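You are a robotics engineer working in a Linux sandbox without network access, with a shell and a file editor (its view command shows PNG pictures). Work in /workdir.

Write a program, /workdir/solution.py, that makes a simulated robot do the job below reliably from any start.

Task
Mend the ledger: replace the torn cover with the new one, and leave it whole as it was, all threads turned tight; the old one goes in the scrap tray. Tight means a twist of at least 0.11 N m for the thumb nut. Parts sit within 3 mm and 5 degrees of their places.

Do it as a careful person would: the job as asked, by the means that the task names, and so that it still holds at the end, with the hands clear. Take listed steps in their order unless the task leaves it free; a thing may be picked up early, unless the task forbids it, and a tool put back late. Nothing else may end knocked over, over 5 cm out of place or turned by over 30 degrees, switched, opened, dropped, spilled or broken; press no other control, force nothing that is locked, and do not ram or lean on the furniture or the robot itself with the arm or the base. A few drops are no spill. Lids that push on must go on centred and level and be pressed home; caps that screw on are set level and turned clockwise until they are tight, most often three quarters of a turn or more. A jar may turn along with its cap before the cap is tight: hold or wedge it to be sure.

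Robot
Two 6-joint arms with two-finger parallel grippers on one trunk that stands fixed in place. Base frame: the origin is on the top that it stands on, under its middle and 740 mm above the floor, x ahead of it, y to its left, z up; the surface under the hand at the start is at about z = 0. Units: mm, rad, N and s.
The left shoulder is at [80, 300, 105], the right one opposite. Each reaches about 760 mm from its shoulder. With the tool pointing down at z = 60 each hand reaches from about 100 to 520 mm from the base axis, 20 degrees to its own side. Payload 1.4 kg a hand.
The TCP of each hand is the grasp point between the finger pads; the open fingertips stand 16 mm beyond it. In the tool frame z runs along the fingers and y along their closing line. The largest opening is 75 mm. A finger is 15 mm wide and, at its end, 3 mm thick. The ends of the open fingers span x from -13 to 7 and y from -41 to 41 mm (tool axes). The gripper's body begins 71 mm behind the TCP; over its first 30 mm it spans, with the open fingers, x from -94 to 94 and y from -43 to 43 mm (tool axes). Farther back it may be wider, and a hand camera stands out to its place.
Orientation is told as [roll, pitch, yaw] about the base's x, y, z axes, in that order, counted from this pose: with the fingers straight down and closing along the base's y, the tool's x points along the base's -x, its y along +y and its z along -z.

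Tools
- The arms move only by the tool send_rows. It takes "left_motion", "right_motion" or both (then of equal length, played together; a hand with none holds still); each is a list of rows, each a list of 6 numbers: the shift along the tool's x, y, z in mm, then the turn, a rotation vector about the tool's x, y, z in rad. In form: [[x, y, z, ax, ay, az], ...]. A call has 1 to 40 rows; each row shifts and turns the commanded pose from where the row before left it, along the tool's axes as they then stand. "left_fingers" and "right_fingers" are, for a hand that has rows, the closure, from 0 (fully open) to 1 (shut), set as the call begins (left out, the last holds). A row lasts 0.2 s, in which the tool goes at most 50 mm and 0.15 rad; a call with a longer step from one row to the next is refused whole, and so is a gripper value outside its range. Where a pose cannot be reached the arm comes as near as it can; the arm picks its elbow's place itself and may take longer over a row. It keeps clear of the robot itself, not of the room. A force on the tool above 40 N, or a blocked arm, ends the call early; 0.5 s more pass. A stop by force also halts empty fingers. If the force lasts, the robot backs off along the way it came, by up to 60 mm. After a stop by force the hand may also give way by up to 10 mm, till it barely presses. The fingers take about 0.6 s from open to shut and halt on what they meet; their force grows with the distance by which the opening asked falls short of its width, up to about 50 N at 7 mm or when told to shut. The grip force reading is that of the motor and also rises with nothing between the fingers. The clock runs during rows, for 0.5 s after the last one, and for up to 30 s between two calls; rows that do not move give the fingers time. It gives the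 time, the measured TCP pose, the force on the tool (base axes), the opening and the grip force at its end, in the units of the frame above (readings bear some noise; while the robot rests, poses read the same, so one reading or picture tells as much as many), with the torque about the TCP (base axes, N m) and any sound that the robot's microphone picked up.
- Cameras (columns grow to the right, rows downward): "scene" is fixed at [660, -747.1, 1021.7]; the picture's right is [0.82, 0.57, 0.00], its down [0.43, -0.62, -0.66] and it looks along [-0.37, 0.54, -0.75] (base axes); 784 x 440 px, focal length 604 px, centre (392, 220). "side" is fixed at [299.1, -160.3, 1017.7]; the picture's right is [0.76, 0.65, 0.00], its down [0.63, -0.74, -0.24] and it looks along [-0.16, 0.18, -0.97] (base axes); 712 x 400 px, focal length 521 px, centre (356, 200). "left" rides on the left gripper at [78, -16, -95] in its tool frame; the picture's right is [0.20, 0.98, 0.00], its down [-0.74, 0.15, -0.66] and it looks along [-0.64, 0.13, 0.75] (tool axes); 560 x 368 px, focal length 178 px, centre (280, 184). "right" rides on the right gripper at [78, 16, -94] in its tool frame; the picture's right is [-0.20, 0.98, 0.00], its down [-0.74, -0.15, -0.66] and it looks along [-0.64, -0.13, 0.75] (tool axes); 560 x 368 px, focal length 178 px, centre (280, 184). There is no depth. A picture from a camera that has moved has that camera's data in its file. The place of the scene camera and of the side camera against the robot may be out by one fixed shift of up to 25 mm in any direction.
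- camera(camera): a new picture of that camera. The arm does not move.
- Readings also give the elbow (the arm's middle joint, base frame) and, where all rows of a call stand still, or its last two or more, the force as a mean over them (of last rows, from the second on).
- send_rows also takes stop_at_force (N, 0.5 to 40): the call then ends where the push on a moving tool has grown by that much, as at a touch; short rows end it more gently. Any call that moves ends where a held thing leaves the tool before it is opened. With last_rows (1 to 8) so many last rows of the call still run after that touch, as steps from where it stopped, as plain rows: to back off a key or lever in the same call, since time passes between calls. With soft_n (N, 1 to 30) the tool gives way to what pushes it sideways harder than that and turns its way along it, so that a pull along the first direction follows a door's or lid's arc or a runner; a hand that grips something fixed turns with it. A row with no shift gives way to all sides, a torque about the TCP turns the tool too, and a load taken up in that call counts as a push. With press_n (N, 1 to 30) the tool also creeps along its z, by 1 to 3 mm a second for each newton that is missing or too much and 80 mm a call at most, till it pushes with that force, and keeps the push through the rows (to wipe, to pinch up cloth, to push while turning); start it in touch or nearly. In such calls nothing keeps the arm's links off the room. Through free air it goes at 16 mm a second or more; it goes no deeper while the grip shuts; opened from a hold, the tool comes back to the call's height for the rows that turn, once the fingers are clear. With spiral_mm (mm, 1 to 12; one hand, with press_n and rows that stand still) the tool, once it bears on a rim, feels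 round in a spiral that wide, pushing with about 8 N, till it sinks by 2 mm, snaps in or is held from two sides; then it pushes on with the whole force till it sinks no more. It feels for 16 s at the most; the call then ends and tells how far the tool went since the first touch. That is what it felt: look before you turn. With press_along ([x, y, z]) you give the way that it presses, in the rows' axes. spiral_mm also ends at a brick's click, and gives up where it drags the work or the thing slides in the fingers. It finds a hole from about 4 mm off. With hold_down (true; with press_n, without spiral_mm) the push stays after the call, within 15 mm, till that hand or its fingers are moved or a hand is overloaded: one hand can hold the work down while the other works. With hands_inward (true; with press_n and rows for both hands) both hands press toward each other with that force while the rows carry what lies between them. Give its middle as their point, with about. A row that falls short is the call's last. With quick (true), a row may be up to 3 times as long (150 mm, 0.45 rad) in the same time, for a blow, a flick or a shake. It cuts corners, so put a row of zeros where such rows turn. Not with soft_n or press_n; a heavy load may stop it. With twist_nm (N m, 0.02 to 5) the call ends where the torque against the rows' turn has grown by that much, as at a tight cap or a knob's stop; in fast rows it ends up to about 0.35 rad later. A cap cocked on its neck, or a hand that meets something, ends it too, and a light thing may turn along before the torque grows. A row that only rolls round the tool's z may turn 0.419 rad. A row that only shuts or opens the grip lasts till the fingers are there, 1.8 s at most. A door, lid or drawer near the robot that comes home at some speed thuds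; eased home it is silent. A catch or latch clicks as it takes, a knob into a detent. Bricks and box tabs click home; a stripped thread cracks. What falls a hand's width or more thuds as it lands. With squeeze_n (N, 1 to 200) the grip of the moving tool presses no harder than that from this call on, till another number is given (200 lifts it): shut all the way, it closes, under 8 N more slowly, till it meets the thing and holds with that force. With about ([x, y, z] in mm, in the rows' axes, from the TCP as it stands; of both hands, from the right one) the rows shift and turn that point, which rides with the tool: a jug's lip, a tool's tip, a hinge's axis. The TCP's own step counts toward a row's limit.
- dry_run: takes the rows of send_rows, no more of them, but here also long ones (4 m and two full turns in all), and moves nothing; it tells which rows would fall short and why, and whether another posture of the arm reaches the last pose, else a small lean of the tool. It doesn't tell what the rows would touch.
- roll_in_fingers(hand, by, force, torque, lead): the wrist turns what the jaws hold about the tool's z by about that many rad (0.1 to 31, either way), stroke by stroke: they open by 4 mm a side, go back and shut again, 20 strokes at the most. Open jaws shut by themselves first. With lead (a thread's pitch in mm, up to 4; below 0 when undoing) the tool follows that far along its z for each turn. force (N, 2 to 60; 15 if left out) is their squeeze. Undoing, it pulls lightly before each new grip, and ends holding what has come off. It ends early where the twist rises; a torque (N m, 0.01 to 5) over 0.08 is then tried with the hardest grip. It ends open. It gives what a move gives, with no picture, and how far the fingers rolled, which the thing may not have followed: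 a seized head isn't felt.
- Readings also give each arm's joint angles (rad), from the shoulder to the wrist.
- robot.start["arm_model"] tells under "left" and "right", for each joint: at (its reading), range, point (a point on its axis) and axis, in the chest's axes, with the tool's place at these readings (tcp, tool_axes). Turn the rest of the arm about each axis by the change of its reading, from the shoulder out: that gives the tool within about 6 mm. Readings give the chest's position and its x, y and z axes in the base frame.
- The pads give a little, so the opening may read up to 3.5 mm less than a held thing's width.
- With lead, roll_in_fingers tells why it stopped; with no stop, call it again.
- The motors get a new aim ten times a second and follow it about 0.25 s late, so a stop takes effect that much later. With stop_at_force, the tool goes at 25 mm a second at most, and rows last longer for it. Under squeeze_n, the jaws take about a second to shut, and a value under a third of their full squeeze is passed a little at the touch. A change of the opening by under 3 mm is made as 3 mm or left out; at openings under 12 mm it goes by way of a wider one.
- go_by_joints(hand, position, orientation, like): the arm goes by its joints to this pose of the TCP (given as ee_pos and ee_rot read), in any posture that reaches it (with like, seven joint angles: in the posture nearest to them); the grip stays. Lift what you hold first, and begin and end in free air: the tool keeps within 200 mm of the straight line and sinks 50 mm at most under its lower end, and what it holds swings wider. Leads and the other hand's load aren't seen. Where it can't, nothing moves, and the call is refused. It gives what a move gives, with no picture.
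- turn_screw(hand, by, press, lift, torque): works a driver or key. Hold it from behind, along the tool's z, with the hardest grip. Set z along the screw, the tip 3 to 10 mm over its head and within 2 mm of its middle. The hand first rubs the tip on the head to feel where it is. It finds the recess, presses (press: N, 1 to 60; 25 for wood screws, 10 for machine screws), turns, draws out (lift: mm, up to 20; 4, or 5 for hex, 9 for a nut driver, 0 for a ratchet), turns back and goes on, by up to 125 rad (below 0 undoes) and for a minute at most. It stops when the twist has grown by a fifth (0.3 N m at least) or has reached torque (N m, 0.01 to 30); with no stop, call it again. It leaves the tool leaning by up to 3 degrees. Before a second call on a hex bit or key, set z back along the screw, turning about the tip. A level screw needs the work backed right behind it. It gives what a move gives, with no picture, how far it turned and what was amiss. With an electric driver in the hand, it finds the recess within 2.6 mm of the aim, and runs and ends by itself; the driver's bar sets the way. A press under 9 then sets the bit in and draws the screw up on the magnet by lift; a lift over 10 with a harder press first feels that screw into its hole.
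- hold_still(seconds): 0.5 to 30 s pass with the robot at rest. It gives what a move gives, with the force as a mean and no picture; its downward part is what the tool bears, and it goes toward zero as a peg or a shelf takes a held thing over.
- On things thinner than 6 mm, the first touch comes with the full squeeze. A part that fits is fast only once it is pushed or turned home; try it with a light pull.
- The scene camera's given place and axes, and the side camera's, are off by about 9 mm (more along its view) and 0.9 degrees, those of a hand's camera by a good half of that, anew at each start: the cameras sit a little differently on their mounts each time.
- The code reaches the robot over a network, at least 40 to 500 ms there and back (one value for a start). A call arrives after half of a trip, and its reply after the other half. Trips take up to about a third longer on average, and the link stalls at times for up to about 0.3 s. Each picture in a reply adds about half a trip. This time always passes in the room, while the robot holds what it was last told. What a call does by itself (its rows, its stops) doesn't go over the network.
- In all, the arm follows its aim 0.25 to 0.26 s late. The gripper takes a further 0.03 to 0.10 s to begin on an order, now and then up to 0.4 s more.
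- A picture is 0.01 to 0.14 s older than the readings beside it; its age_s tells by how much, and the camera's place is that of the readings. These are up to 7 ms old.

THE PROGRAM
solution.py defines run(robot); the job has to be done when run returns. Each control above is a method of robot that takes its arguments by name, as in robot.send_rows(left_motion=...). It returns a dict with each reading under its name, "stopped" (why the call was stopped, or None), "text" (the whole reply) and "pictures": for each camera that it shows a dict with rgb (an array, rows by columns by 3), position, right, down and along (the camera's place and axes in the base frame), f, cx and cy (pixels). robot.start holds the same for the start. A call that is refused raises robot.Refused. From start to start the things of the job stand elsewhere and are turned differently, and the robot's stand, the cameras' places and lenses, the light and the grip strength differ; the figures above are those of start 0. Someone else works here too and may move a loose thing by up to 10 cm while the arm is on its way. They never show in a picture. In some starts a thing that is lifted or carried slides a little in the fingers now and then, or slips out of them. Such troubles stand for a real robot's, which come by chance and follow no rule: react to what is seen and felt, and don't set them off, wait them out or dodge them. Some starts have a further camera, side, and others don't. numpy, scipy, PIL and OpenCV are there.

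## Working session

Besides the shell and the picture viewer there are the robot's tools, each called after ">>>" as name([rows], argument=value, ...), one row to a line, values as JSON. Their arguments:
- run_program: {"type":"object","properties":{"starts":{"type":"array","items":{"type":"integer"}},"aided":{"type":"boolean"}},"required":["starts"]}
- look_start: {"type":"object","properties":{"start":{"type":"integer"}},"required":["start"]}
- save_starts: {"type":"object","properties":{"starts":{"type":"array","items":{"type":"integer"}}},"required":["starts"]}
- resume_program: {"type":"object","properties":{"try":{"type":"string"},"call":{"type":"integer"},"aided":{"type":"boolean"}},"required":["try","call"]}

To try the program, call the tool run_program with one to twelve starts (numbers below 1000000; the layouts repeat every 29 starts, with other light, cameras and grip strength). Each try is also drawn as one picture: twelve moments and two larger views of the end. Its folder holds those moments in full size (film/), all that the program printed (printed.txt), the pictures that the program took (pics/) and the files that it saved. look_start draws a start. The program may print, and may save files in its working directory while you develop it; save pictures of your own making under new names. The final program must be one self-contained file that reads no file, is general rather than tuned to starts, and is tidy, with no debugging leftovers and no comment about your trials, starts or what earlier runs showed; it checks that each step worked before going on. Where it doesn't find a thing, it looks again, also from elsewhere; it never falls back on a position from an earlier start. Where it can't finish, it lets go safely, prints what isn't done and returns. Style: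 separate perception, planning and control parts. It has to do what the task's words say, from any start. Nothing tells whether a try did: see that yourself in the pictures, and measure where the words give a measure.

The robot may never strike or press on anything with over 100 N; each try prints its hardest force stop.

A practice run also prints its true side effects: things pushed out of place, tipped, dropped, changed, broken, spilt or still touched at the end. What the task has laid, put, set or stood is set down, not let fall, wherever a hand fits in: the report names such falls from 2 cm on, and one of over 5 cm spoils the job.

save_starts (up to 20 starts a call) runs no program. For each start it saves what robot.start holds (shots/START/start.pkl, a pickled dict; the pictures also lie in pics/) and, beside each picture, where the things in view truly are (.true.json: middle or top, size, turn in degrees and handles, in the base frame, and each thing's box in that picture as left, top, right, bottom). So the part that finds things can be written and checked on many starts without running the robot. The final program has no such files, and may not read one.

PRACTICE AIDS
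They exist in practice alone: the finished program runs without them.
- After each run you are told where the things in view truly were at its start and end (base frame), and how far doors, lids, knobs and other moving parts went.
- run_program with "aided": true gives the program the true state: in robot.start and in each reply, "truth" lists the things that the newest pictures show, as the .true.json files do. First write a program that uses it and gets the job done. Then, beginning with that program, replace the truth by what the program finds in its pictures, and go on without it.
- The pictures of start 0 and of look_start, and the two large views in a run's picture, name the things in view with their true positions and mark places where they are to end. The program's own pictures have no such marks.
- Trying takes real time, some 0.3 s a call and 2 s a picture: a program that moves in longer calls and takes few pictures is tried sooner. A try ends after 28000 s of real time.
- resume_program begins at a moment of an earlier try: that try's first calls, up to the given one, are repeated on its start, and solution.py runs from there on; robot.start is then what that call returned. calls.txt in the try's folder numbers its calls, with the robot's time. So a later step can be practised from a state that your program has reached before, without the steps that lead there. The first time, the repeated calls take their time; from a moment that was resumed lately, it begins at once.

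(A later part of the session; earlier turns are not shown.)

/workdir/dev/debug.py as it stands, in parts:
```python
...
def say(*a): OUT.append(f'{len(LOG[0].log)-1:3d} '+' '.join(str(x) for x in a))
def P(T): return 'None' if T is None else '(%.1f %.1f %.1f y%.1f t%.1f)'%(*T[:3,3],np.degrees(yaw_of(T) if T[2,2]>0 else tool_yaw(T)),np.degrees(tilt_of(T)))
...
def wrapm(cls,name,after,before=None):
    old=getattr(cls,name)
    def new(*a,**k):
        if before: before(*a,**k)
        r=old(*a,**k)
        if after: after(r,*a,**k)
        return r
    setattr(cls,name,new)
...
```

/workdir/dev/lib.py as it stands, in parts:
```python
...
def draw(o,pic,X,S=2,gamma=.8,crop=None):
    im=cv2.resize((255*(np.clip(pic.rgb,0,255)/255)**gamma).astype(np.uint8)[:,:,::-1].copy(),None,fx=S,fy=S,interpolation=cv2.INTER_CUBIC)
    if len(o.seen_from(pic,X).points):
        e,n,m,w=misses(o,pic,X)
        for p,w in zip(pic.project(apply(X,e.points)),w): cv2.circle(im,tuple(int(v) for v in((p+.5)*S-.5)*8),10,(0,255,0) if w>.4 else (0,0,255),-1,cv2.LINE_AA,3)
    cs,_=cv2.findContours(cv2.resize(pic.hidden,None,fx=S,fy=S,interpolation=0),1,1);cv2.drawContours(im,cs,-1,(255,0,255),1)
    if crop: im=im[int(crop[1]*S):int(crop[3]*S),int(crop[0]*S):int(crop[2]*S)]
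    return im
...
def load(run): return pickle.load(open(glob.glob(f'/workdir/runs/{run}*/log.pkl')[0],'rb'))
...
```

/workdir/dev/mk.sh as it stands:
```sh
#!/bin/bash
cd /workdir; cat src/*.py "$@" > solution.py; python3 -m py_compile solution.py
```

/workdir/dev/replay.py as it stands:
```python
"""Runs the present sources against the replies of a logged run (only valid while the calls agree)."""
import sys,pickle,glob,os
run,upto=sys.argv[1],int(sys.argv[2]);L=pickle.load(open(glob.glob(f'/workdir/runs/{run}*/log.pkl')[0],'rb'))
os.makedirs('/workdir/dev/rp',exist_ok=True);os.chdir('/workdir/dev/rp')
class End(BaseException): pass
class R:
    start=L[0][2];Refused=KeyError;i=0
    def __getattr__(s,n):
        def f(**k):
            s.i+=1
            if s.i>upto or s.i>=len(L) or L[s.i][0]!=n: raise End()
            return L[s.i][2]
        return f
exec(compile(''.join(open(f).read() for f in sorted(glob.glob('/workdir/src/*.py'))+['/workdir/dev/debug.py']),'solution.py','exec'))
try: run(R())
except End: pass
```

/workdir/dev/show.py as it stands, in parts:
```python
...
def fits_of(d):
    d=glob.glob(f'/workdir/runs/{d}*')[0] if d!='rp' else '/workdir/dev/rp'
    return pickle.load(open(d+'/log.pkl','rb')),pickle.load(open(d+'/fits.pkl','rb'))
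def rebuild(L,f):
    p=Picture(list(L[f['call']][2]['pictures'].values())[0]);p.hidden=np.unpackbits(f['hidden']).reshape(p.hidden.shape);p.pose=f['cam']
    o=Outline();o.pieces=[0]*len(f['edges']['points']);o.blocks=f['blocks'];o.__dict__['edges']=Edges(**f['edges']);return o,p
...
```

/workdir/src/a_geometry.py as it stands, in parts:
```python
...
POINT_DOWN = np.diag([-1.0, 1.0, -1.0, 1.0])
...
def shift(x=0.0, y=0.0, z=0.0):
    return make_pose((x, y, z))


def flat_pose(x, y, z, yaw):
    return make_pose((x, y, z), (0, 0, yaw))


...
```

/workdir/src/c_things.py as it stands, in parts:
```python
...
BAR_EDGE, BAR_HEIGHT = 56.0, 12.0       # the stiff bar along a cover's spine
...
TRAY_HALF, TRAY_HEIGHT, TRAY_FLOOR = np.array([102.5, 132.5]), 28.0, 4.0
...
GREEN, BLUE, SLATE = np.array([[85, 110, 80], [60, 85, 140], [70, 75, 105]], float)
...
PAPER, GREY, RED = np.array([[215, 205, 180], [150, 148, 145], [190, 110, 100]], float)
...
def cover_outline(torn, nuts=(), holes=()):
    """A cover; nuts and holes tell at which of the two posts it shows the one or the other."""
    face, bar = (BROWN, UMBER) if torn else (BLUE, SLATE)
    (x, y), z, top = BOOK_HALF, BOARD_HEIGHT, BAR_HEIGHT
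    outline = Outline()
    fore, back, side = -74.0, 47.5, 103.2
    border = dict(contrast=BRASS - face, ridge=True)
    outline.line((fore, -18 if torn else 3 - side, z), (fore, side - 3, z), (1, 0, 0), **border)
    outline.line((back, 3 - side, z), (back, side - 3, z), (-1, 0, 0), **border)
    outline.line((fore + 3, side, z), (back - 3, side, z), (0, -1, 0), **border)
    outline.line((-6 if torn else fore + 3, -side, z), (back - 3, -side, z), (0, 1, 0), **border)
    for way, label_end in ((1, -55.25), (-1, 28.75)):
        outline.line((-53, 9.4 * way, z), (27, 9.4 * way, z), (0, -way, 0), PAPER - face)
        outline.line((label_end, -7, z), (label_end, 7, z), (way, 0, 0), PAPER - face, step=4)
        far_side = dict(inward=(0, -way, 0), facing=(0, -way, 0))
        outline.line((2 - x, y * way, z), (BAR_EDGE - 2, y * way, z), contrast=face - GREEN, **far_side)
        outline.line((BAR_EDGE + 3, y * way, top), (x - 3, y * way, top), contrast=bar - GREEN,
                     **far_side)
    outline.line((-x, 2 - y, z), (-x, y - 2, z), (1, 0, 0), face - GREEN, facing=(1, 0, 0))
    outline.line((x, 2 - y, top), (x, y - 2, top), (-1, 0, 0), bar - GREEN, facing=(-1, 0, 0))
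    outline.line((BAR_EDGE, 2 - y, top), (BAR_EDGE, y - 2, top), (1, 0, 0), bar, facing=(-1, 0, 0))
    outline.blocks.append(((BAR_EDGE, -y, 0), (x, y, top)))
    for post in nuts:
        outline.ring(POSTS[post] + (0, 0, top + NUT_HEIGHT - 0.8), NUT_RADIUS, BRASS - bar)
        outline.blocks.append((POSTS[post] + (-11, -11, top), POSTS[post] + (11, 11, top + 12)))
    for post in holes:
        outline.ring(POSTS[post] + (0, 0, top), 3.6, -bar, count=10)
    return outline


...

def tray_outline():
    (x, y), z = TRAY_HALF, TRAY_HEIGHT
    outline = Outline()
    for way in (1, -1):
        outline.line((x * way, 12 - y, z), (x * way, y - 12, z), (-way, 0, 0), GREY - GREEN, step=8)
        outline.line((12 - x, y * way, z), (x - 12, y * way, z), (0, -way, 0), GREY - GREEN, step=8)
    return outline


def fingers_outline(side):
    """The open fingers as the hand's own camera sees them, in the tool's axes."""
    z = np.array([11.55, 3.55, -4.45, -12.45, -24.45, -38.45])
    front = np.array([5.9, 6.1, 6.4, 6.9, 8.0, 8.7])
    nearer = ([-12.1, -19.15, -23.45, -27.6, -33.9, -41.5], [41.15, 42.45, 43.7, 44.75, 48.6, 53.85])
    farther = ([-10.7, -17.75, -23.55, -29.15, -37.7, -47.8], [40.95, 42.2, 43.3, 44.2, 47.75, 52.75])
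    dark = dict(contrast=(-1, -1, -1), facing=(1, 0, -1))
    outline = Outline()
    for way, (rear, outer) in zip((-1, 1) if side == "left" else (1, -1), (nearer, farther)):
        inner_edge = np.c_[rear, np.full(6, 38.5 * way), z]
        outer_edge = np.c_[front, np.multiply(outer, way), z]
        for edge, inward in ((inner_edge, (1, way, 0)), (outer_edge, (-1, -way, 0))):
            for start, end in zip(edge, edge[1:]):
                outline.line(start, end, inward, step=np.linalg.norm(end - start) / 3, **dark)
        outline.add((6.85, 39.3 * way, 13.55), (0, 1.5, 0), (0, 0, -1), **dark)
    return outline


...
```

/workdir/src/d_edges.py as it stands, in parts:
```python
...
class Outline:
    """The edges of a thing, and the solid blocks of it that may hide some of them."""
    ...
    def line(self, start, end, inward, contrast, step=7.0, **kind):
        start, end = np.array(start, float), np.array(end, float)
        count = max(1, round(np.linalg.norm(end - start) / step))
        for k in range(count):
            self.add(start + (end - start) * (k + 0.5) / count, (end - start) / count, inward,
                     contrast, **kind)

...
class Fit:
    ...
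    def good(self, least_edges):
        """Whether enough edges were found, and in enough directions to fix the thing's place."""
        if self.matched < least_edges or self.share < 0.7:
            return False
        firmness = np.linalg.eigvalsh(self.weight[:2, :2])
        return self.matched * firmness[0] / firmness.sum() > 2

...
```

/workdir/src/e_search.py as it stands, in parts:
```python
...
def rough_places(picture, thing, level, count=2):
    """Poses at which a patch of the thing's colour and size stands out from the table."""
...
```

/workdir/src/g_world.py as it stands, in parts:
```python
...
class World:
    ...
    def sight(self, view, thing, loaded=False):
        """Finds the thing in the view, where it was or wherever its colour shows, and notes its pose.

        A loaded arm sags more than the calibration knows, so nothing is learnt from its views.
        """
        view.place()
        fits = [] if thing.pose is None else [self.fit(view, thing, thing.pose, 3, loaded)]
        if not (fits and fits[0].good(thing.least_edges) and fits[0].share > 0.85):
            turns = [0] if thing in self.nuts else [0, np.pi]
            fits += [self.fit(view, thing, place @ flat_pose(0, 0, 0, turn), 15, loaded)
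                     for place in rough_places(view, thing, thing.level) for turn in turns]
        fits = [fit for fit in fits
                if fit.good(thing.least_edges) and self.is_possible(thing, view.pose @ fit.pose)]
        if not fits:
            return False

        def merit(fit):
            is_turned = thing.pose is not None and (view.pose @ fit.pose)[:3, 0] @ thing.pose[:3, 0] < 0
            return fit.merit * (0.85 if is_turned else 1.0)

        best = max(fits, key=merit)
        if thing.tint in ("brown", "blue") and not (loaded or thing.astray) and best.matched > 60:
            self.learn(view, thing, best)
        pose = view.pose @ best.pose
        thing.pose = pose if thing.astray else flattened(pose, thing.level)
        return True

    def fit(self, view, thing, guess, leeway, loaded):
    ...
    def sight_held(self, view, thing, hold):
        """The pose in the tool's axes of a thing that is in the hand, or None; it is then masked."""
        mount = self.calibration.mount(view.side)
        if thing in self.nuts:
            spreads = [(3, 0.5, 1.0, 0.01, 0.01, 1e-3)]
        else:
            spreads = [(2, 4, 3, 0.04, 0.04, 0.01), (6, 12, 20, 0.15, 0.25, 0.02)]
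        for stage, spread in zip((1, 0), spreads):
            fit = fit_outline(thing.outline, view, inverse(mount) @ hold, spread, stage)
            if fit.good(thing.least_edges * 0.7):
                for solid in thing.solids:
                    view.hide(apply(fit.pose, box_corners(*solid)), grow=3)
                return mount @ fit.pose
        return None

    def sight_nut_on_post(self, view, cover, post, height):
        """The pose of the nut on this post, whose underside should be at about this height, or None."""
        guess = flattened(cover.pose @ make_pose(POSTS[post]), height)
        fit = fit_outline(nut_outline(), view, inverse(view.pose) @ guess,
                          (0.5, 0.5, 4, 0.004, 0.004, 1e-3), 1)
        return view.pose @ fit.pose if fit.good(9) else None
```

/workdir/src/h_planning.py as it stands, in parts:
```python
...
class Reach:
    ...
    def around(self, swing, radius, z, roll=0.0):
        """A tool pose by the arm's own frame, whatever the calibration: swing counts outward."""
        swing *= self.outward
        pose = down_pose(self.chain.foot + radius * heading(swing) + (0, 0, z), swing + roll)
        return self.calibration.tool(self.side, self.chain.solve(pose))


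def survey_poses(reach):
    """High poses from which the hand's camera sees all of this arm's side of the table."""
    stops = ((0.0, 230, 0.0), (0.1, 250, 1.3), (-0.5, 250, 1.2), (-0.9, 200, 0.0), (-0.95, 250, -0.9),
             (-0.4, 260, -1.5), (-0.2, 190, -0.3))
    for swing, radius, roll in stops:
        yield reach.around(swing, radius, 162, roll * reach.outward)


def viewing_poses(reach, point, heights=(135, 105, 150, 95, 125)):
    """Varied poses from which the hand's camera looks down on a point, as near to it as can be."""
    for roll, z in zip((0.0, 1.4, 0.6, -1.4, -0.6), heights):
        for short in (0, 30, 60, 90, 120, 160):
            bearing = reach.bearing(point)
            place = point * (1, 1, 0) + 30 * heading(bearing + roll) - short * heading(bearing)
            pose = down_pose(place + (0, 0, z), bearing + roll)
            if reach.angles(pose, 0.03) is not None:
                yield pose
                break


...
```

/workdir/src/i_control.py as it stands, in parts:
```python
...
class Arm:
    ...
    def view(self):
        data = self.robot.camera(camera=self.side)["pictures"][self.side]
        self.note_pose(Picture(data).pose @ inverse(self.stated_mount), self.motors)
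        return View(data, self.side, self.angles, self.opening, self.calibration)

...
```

View /workdir/view/m.png

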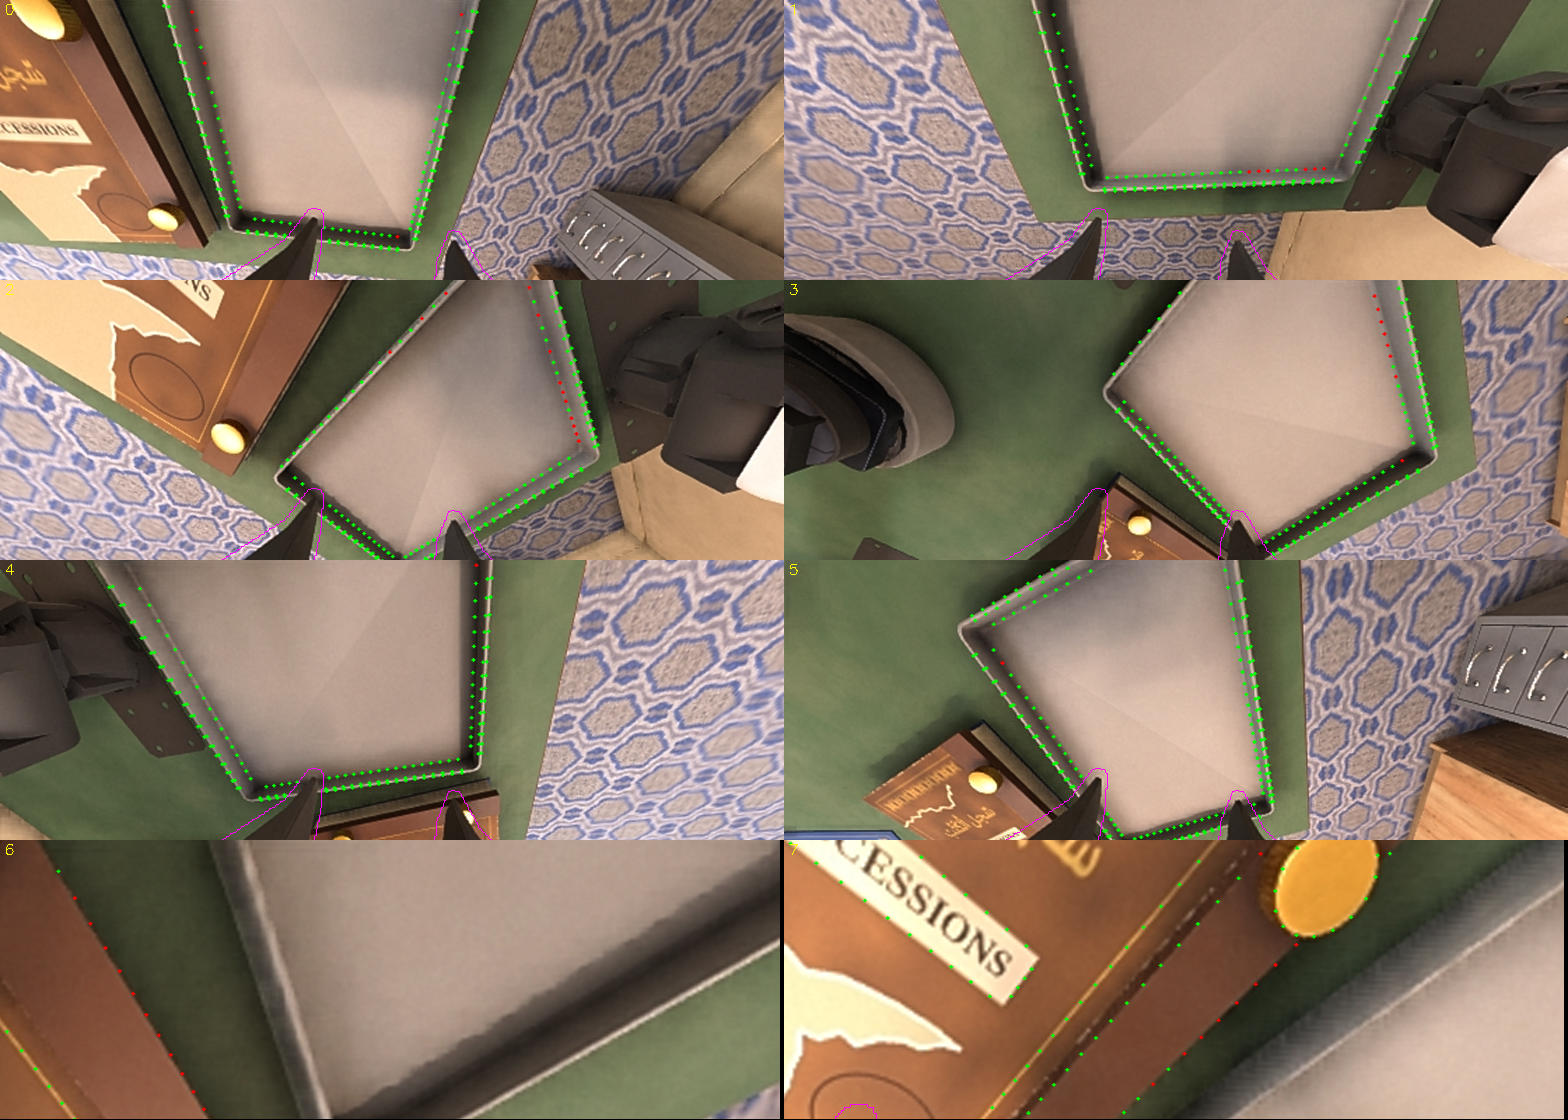

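```bash
cd /workdir; python3 - <<'EOF'
s=open('src/c_things.py').read()
a=s.index('def tray_outline');b=s.index('def fingers_outline')
s=s[:a]+'''def tray_outline():
    """The outer and the inner edge of the tray's rim, and the foot of its walls inside."""
    outline = Outline()
    for inset, z, contrast in ((0.3, 27.5, GREY - GREEN), (3.2, 27.5, -GREY), (6.0, 7.0, GREY)):
        x, y = TRAY_HALF - inset
        for way in (1, -1):
            for start, end, inward in (((x * way, 12 - y, z), (x * way, y - 12, z), (-way, 0, 0)),
                                       ((12 - x, y * way, z), (x - 12, y * way, z), (0, -way, 0))):
                outline.line(start, end, inward, contrast, step=12, facing=inward if inset > 1 else (0, 0, 1))
    return outline


'''+s[b:]
old=s[s.index("        far_side = dict("):s.index("    outline.line((BAR_EDGE, 2 - y, top)")]
new='''        far_side = dict(inward=(0, -way, 0), facing=(0, -way, 0))
        corner = -8.0 if torn and way < 0 else 2 - x
        outline.line((corner, y * way, z), (BAR_EDGE - 2, y * way, z), contrast=face - shaded, **far_side)
        outline.line((BAR_EDGE + 3, y * way, top), (x - 3, y * way, top), contrast=bar - shaded,
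                     **far_side)
    outline.line((-x, -16 if torn else 2 - y, z), (-x, y - 2, z), (1, 0, 0), face - shaded, facing=(1, 0, 0))
    if torn:
        outline.line((-x, 2 - y, z), (-x, -24, z), (1, 0, 0), PAPER - GREEN, facing=(1, 0, 0))
        outline.line((2 - x, -y, z), (-16, -y, z), (0, 1, 0), PAPER - GREEN, facing=(0, 1, 0))
    outline.line((x, 2 - y, top), (x, y - 2, top), (-1, 0, 0), bar - shaded, facing=(-1, 0, 0))
'''
s=s.replace(old,new).replace("    fore, back, side = -74.0, 47.5, 103.2\n","    fore, back, side, shaded = -74.0, 47.5, 103.2, 0.75 * GREEN\n")
open('src/c_things.py','w').write(s)
s=open('src/g_world.py').read()
s=s.replace("            if fit.good(thing.least_edges * 0.7):","            if fit.share > 0.7 and fit.matched > 0.7 * thing.least_edges:")
s=s.replace("return view.pose @ fit.pose if fit.good(9) else None","return view.pose @ fit.pose if fit.share > 0.7 and fit.matched > 7 else None")
s=s.replace('''            fits += [self.fit(view, thing, place @ flat_pose(0, 0, 0, turn), 15, loaded)
                     for place in rough_places(view, thing, thing.level) for turn in turns]''','''            changes = [flat_pose(0, 0, 0, turn) for turn in turns]
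            if thing is self.tray:
                changes = [shift(x, y) for x in (-14, 0, 14) for y in (-14, 0, 14)]
            fits += [self.fit(view, thing, place @ change, 15, loaded)
                     for place in rough_places(view, thing, thing.level) for change in changes]''')
open('src/g_world.py','w').write(s)
EOF
cd dev; python3 replay.py 011 80; grep -E "sight|held" rp/trace.txt | cut -c1-150 | sed -n '1,14p;29,60p'; Z=5 python3 - <<'EOF'
from show import *
L,F=fits_of('rp');ims=[]
for c in(75,80,56,70):
    f=[f for f in F if f['call']==c][-1];o,p=rebuild(L,f);ims.append(draw(o,p,f['pose'],6,.7,(240,140,310,210)))
t=np.load('rp/table.npy');ims.append(cv2.resize((t*255).astype(np.uint8),None,fx=3,fy=3,interpolation=0)[:,:,None].repeat(3,2))
cv2.imwrite('/workdir/view/m.png',np.vstack([np.hstack(ims[:4])[:,:1680],np.pad(ims[4],((0,0),(0,1680-ims[4].shape[1]),(0,0)))]))
EOF
```

```text
calls 56 sim 140 real 4 troubles 0
  2 sight l torn cover False  66/0.63 64/0.49 
  2 sight l new cover False   
  4 sight l torn cover False   
  4 sight l new cover False   
  6 sight l torn cover False  41/0.38 32/0.38 
  6 sight l new cover False   
  8 sight l torn cover False  52/0.46 27/0.35 
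  8 sight l new cover False   
 10 sight l torn cover True (297.2 30.7 27.0 y98.6 t0.0) 171/0.99 112/0.55 <303 22 27 y96 t0>
 10 sight l new cover False   
 12 sight l torn cover True (302.2 28.1 27.0 y-81.3 t0.0) 92/0.65 91/0.58 70/0.73 45/0.60 41/0.38 <303 22 27 y96 t0>
 12 sight l new cover False   
 14 sight l torn cover True (303.7 28.1 27.0 y98.8 t0.0) 48/0.45 106/0.94 50/0.54 36/0.20 35/0.24 <303 22 27 y96 t0>
 14 sight l new cover True (298.4 -257.1 0.0 y-18.8 t0.0) 98/0.80 133/0.96 <288 -268 0 y-21 t0>
 30 sight l scrap tray True (245.5 245.7 0.0 y91.3 t0.0) 118/0.94 118/0.94 118/0.94 118/0.94 118/0.94 118/0.94 118/0.94 118/0.94 118/0.94 59/0.38 50/0
 30 sight l scrap tray True (248.8 246.5 0.0 y91.5 t0.0) 111/0.97 <255 245 0 y90 t0>
 30 sight l scrap tray True (244.3 244.1 0.0 y91.0 t0.0) 123/0.89 <255 245 0 y90 t0>
 30 sight l scrap tray True (241.3 245.3 0.0 y91.1 t0.0) 131/0.94 <255 245 0 y90 t0>
 30 sight l scrap tray True (240.4 245.4 0.0 y91.1 t0.0) 83/0.97 <255 245 0 y90 t0>
 30 sight l scrap tray True (244.6 245.5 0.0 y91.2 t0.0) 128/1.00 <255 245 0 y90 t0>
 30 sight l scrap tray True (245.6 246.9 0.0 y91.3 t0.0) 147/0.95 <255 245 0 y90 t0>
 32 sight l torn cover True (296.8 26.0 27.0 y97.2 t0.0) 189/0.98 <303 22 27 y96 t0>
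 34 sight l torn cover True (296.1 26.3 27.0 y97.2 t0.0) 183/0.97 <303 22 27 y96 t0>
 36 sight l torn cover True (295.8 26.5 27.0 y97.2 t0.0) 180/0.99 <303 22 27 y96 t0>
 38 sight l torn cover True (297.1 26.0 27.0 y97.1 t0.0) 177/0.99 <303 22 27 y96 t0>
 40 sight l torn cover True (297.4 26.5 27.0 y97.3 t0.0) 185/1.00 <303 22 27 y96 t0>
 42 sight l torn cover True (296.8 25.6 27.0 y97.1 t0.0) 133/1.00 <303 22 27 y96 t0>
 45 sight l torn cover True (296.9 25.9 27.0 y97.2 t0.0) 123/1.00 <303 22 27 y96 t0>Traceback (most recent call last):
  File "<stdin>", line 4, in <module>
IndexError: list index out of range
```

View /workdir/view/m.png

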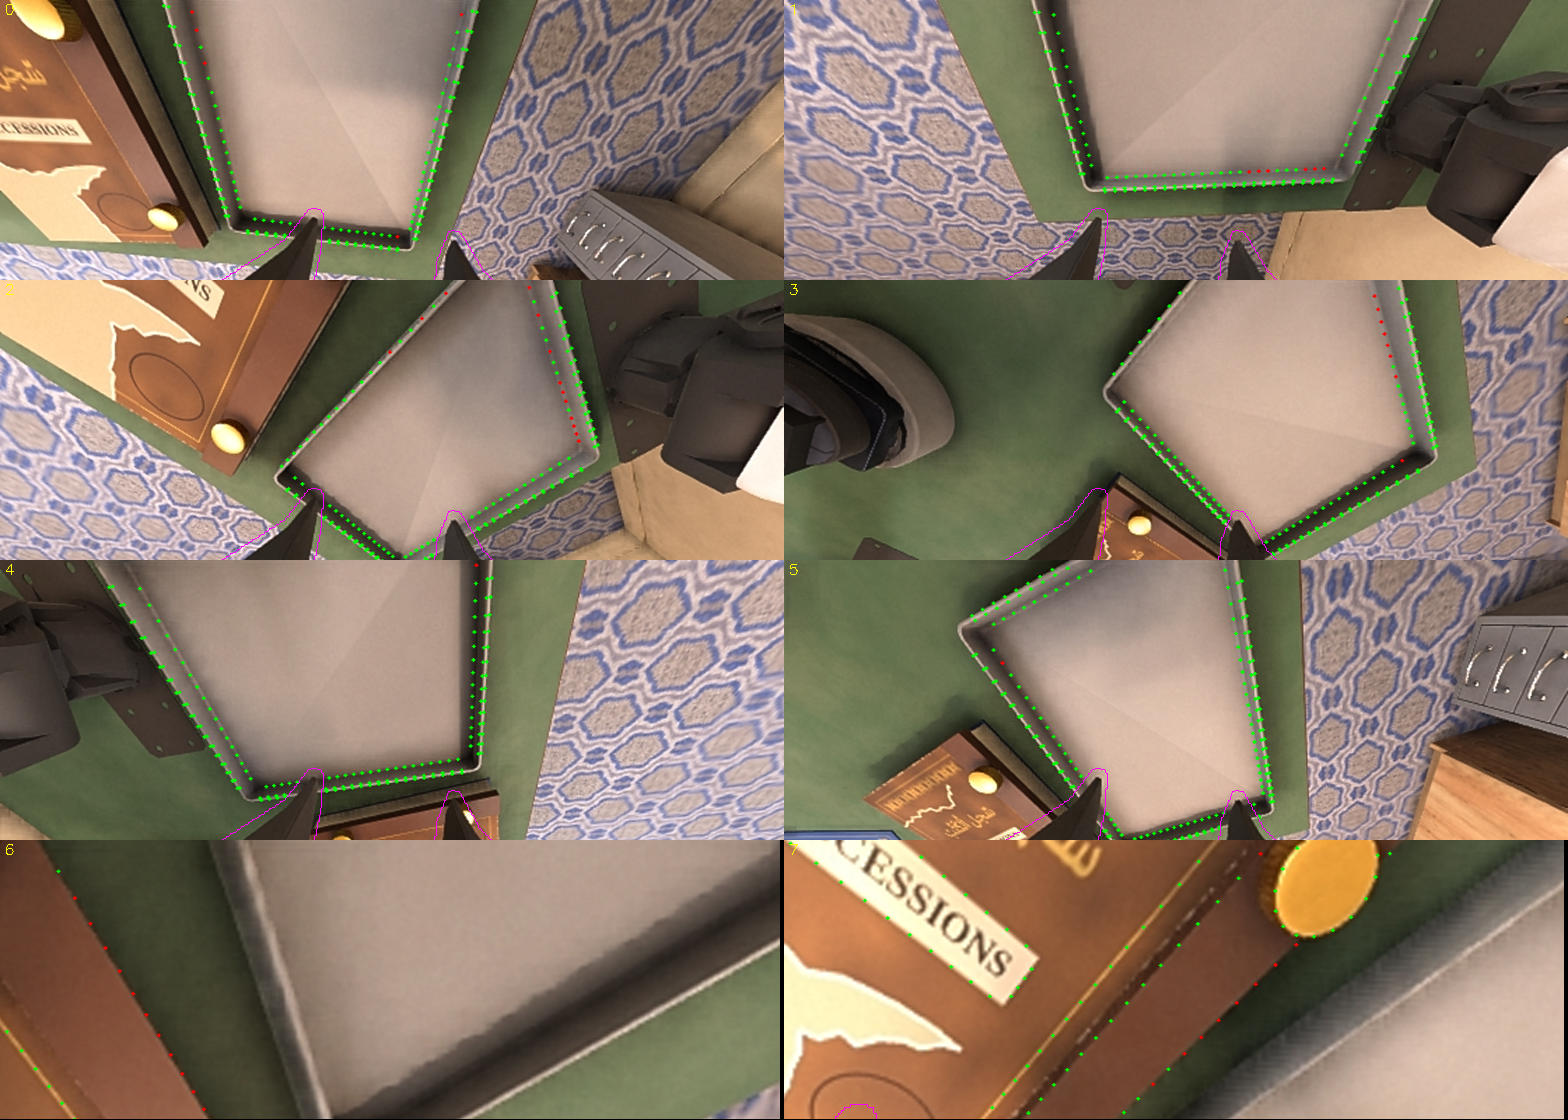

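```bash
cd /workdir; python3 - <<'EOF'
s=open('src/d_edges.py').read()
s=s.replace("self.share < 0.7:","self.share < 0.8:")
open('src/d_edges.py','w').write(s)
s=open('src/g_world.py').read()
s=s.replace("fits[0].share > 0.85","fits[0].share > 0.9")
open('src/g_world.py','w').write(s)
s=open('src/h_planning.py').read()
a=s.index("    stops = ((0.0, 230");b=s.index("def viewing_poses")
s=s[:a]+'''    stops = ((0.0, 300, 0.0), (-0.6, 300, 0.0), (-1.0, 290, 0.0), (-1.05, 270, 1.3), (-0.3, 190, 0.0))
    for swing, radius, roll in stops:
        yield reach.around(swing, radius, 158, roll * reach.outward)


'''+s[b:]
open('src/h_planning.py','w').write(s)
EOF
cat > dev/exp1.py <<'EOF'
def _after(r,job):
    a=job.arms['left'];rb=job.robot
    def rep(tag,r): say(tag,'t',r.get('time'),r.get('left_ee_pos'),r.get('left_ee_rot'),r['stopped'],[l for l in r['text'].split('\n') if not l.startswith(('left','right','chest','time'))])
    rep('now',a.reply);say(P(a.command))
    rep('dry',rb.dry_run(left_motion=[[0,0,10,0,0,0]]))
    rep('dry2',rb.dry_run(left_motion=[[0,0,50,0,0,0],[0,300,0,0,0,0],[200,0,0,0,0,0],[0,0,0,0,0,3]]))
    for k in range(2):
        r=rb.go_by_joints(hand='left',position=list(a.command[:3,3]+[10*k,0,-5*k]),orientation=Rotation.from_matrix((a.command@POINT_DOWN)[:3,:3]).as_euler('xyz').tolist(),like=a.reply['left_joint angles']);rep('joints',r)
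        rep('still',rb.send_rows(left_motion=[[0]*6]*2))
    a.command=shift(10,0,-5)@a.command
wrapm(Hands,'survey',_after)
EOF
dev/mk.sh dev/debug.py dev/exp1.py
```

```text
(no output)
```

>>> run_program(starts=[4], aided=true)

```text
start 4: the program ran to its end; ended at 589 s after 188 calls; force stops 0; side effects: none; picture: runs/012_start4/film.png
truly, at the start (base frame, mm): post-bound ledger middle [303.0, 22.0, 23.0], turned 96.0 degrees; new cover middle [288.0, -268.0, 6.0], turned -21.0 degrees; thumb nut middle [365.0, 99.0, 46.0], turned 96.0 degrees; thumb nut middle [226.0, 83.0, 46.0], turned 96.0 degrees; torn cover middle [303.0, 22.0, 33.0], turned 96.0 degrees; scrap top [255.0, 245.0, 4.0], turned 90.0 degrees; scrap tray middle [255.0, 245.0, 14.0], turned 90.0 degrees; pocket volume middle [255.0, -484.0, 62.0], turned 90.0 degrees; pocket volume middle [255.0, -538.0, 62.0], turned 90.0 degrees; sorting stand middle [255.0, -565.0, 19.0], turned 90.0 degrees; pocket volume middle [255.0, -592.0, 62.0], turned -90.0 degrees; pocket volume middle [255.0, -646.0, 62.0], turned 90.0 degrees
truly, at the end (base frame, mm): post-bound ledger middle [301.0, 25.0, 23.0], turned 98.0 degrees; new cover middle [243.0, -269.0, 6.0], turned 108.0 degrees; thumb nut middle [430.0, 156.0, 7.0], turned -19.0 degrees; thumb nut middle [116.0, 79.0, 7.0], turned -69.0 degrees; torn cover middle [255.0, 242.0, 10.0], turned 90.0 degrees; scrap top [255.0, 245.0, 4.0], turned 90.0 degrees; pocket volume middle [255.0, -484.0, 62.0], turned 90.0 degrees; pocket volume middle [255.0, -538.0, 62.0], turned 90.0 degrees; pocket volume middle [255.0, -592.0, 62.0], turned -90.0 degrees; sorting stand middle [255.0, -565.0, 19.0], turned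 90.0 degrees; pocket volume middle [255.0, -646.0, 62.0], turned 90.0 degrees; scrap tray middle [255.0, 245.0, 14.0], turned 90.0 degrees
.py", line 1686, in new
    r=old(*a,**k)
  File "solution.py", line 1436, in close_in
    raise Trouble(f"the {thing.name} is not where it was")
<run_path>.Trouble: the new cover is not where it was

calls 189 sim 589 real 425 troubles 1
```

```bash
cd /workdir; f=runs/012_start4/trace.txt; wc -l $f; grep -E " (dry|dry2|now|joints|still) " $f | cut -c1-400; grep -v -E "send l \{'opening': (0|40)\}" $f | awk '/scrap_torn/{p=1} p' | cut -c1-175 | head -130
```

```text
194 runs/012_start4/trace.txt
 22 now t 19.5 [282.6, 355.4, 162.1] [0.0, 0.002, 0.248] None []
 23 dry t None None None None ['every row is in reach']
 24 dry2 t None None None None []
 25 joints t 40.7 [282.7, 356.4, 162.3] [0.0, 0.0, 0.248] None []
 26 still t 41.6 [282.7, 356.4, 162.3] [0.0, 0.0, 0.248] None []
 27 joints t 42.4 [290.3, 356.9, 156.9] [0.0, 0.007, 0.246] None []
 28 still t 43.4 [290.0, 357.2, 157.0] [0.0, 0.007, 0.248] None []
125 == scrap_torn_cover t=472
125 == find t=472 scrap tray
128 sight l scrap tray True (244.6 248.0 0.0 y90.8 t0.0) 110/0.91 <255 245 0 y90 t0>
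128 == move_cover t=477 torn cover
128 plan ('left', '-90', '(244.7 244.0 4.0 y90.8 t0.0)', True) 0.0s
128 == close_in t=477 left torn cover 46
129   send l {'opening': 46} (283.4 102.5 83.1 y8.1 t0.3) lag [1.5 3.9 -1.3 | -0.1 -0.2 0.1] F [-1.1   1.38 -0.46] M [ 0.01  0.   -0.04] w 46.0 
131 sight l torn cover True (294.6 29.1 27.0 y98.5 t0.0) 116/0.95 <302 25 27 y98 t0>
134   settled [0.3 -0.5 0.5 | 0.0 0.3 0.2]
135 sight l torn cover True (294.0 28.8 27.0 y98.5 t0.0) 102/0.94 <302 25 27 y98 t0>
135   settled [-0.1 -0.2 -0.2 | -0.0 0.3 0.2]
136 == carry t=488 left torn cover
138 held torn cover [-0.6 -0.3 0.3 | -0.0 0.2 0.2] <300 25 49 y98 t1>
140 held torn cover None <236 200 55 y90 t1>
140 sight l scrap tray False  53/0.50 34/0.40 34/0.41 36/0.43 39/0.37 37/0.39 32/0.35 43/0.39 37/0.34 33/0.41 51/0.47 52/0.45 47/0.47 51/0.47 51/0.47 57/0.52 50/0.44 47/0.43 3
141 == set_down t=498 left torn cover 36
143   settled [-0.5 0.5 1.1 | -0.1 -0.0 0.2]
144   send l {'stop_at_force': 4.0} (244.8 313.9 24.0 y0.3 t0.2) lag [1.2 1.8 0.1 | -0.4 -0.5 0.1] F [-3.3  0.1 -1.6] M [ 0.08 -0.06  0.01] w 25.5 STOP row 6 (left hand): the 
145   send l {'opening': 36} (244.6 313.7 23.9 y0.4 t0.4) lag [1.4 1.8 0.1 | -0.0 -0.5 0.2] F [ 0.06 -0.22 -0.24] M [ 0.   -0.01 -0.01] w 36.4 
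147 sight l torn cover True (246.1 243.8 4.0 y90.8 t0.0) 138/0.93 <255 242 4 y90 t0>
147 == fit_new_cover t=507
147 == find t=507 ledger
149 sight l ledger True (294.7 29.7 0.0 y98.8 t0.0) 112/0.95 <301 25 0 y98 t0>
149 == move_cover t=511 new cover
149 plan ('right', '-90', '(260.0 -180.0 0.0 y96.0 t0.0)', False) 3.1s
149 == practise t=511 right new cover
152 sight r new cover True (284.7 -263.7 0.0 y-20.2 t0.0) 194/1.00 <288 -268 0 y-21 t0>
154 sight r new cover True (285.3 -264.8 0.0 y-20.1 t0.0) 185/0.98 <288 -268 0 y-21 t0>
156 sight r new cover True (284.6 -265.1 0.0 y-20.4 t0.0) 214/1.00 <288 -268 0 y-21 t0>
158 sight r new cover True (286.3 -263.9 0.0 y-20.2 t0.0) 203/0.98 <288 -268 0 y-21 t0>
160 sight r new cover True (285.5 -263.9 0.0 y-20.1 t0.0) 198/0.99 <288 -268 0 y-21 t0>
160 plan ('right', '-90', '(260.0 -195.0 0.0 y108.0 t0.0)', False) 3.2s
160 == close_in t=538 right new cover 46
161   send r {'opening': 46} (349.3 -285.7 82.5 y-109.7 t0.3) lag [0.8 -1.7 -0.5 | 0.2 0.1 -0.2] F [1.22 0.2  0.34] M [0.   0.03 0.05] w 46.0 
163 sight r new cover True (286.7 -264.0 0.0 y-20.2 t0.0) 167/0.98 <288 -268 0 y-21 t0>
165   settled [0.3 -0.4 -1.1 | -0.2 0.1 -0.1]
166 sight r new cover True (286.4 -264.1 0.0 y-20.2 t0.0) 129/1.00 <288 -268 0 y-21 t0>
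171   settled [0.1 -0.1 -1.4 | 0.1 0.4 0.0]
172   send r {'opening': 0} (351.0 -287.7 19.8 y-110.3 t0.6) lag [2.7 -0.1 -11.5 | -0.5 1.1 0.0] F [-1.73  0.32  7.27] M [-0.15 -0.13 -0.02] w 25.5 
172 == carry t=558 right new cover
174 held new cover [-0.3 -0.1 0.0 | -0.2 -0.1 -0.4] <288 -268 0 y-21 t1>
176 held new cover [-0.0 0.0 -0.0 | -0.0 -0.1 0.0] <269 -199 0 y106 t0>
176 == set_down t=567 right new cover 40
180   settled [0.6 -0.1 -0.8 | 0.1 0.2 -0.3]
181   send r {'stop_at_force': 4.0} (238.0 -127.6 21.6 y18.7 t0.2) lag [-1.2 1.7 -2.7 | -0.0 -0.3 0.2] F [-0.4  1.3  1.1] M [-0.09  0.07  0.06] w 25.5 
182   send r {'opening': 40} (237.8 -127.7 21.5 y18.7 t0.3) lag [-1.0 1.7 -2.5 | -0.0 -0.2 0.2] F [ 0.19 -0.15  0.54] M [-0.02 -0.02  0.01] w 40.5 
184 sight r new cover True (260.1 -193.1 0.0 y108.5 t0.0) 178/0.98 <264 -197 0 y108 t0>
184 plan ('left', '-90', '(294.7 29.7 27.0 y98.8 t0.0)', True) 0.0s
185 == close_in t=582 left new cover 46
186   send l {'opening': 46} (234.2 -123.7 83.4 y18.6 t0.4) lag [3.5 3.8 -1.6 | 0.2 -0.4 0.0] F [-1.88  3.46 -1.32] M [-0.04 -0.02 -0.02] w 46.5 
188 sight l new cover True (240.6 -265.8 0.0 y109.2 t0.0) 9/0.06 101/1.00 69/0.56 <243 -269 0 y108 t0>
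188 !! trouble the new cover is not where it was
Traceback (most recent call last):
  File "solution.py", line 1722, in run
  File "solution.py", line 1666, in run
  File "solution.py", line 1658, in mend
  File "solution.py", line 1588, in fit_new_cover
  File "solution.py", line 1548, in move_cover
  File "solution.py", line 1436, in close_in
<run_path>.Trouble: the new cover is not where it was
```

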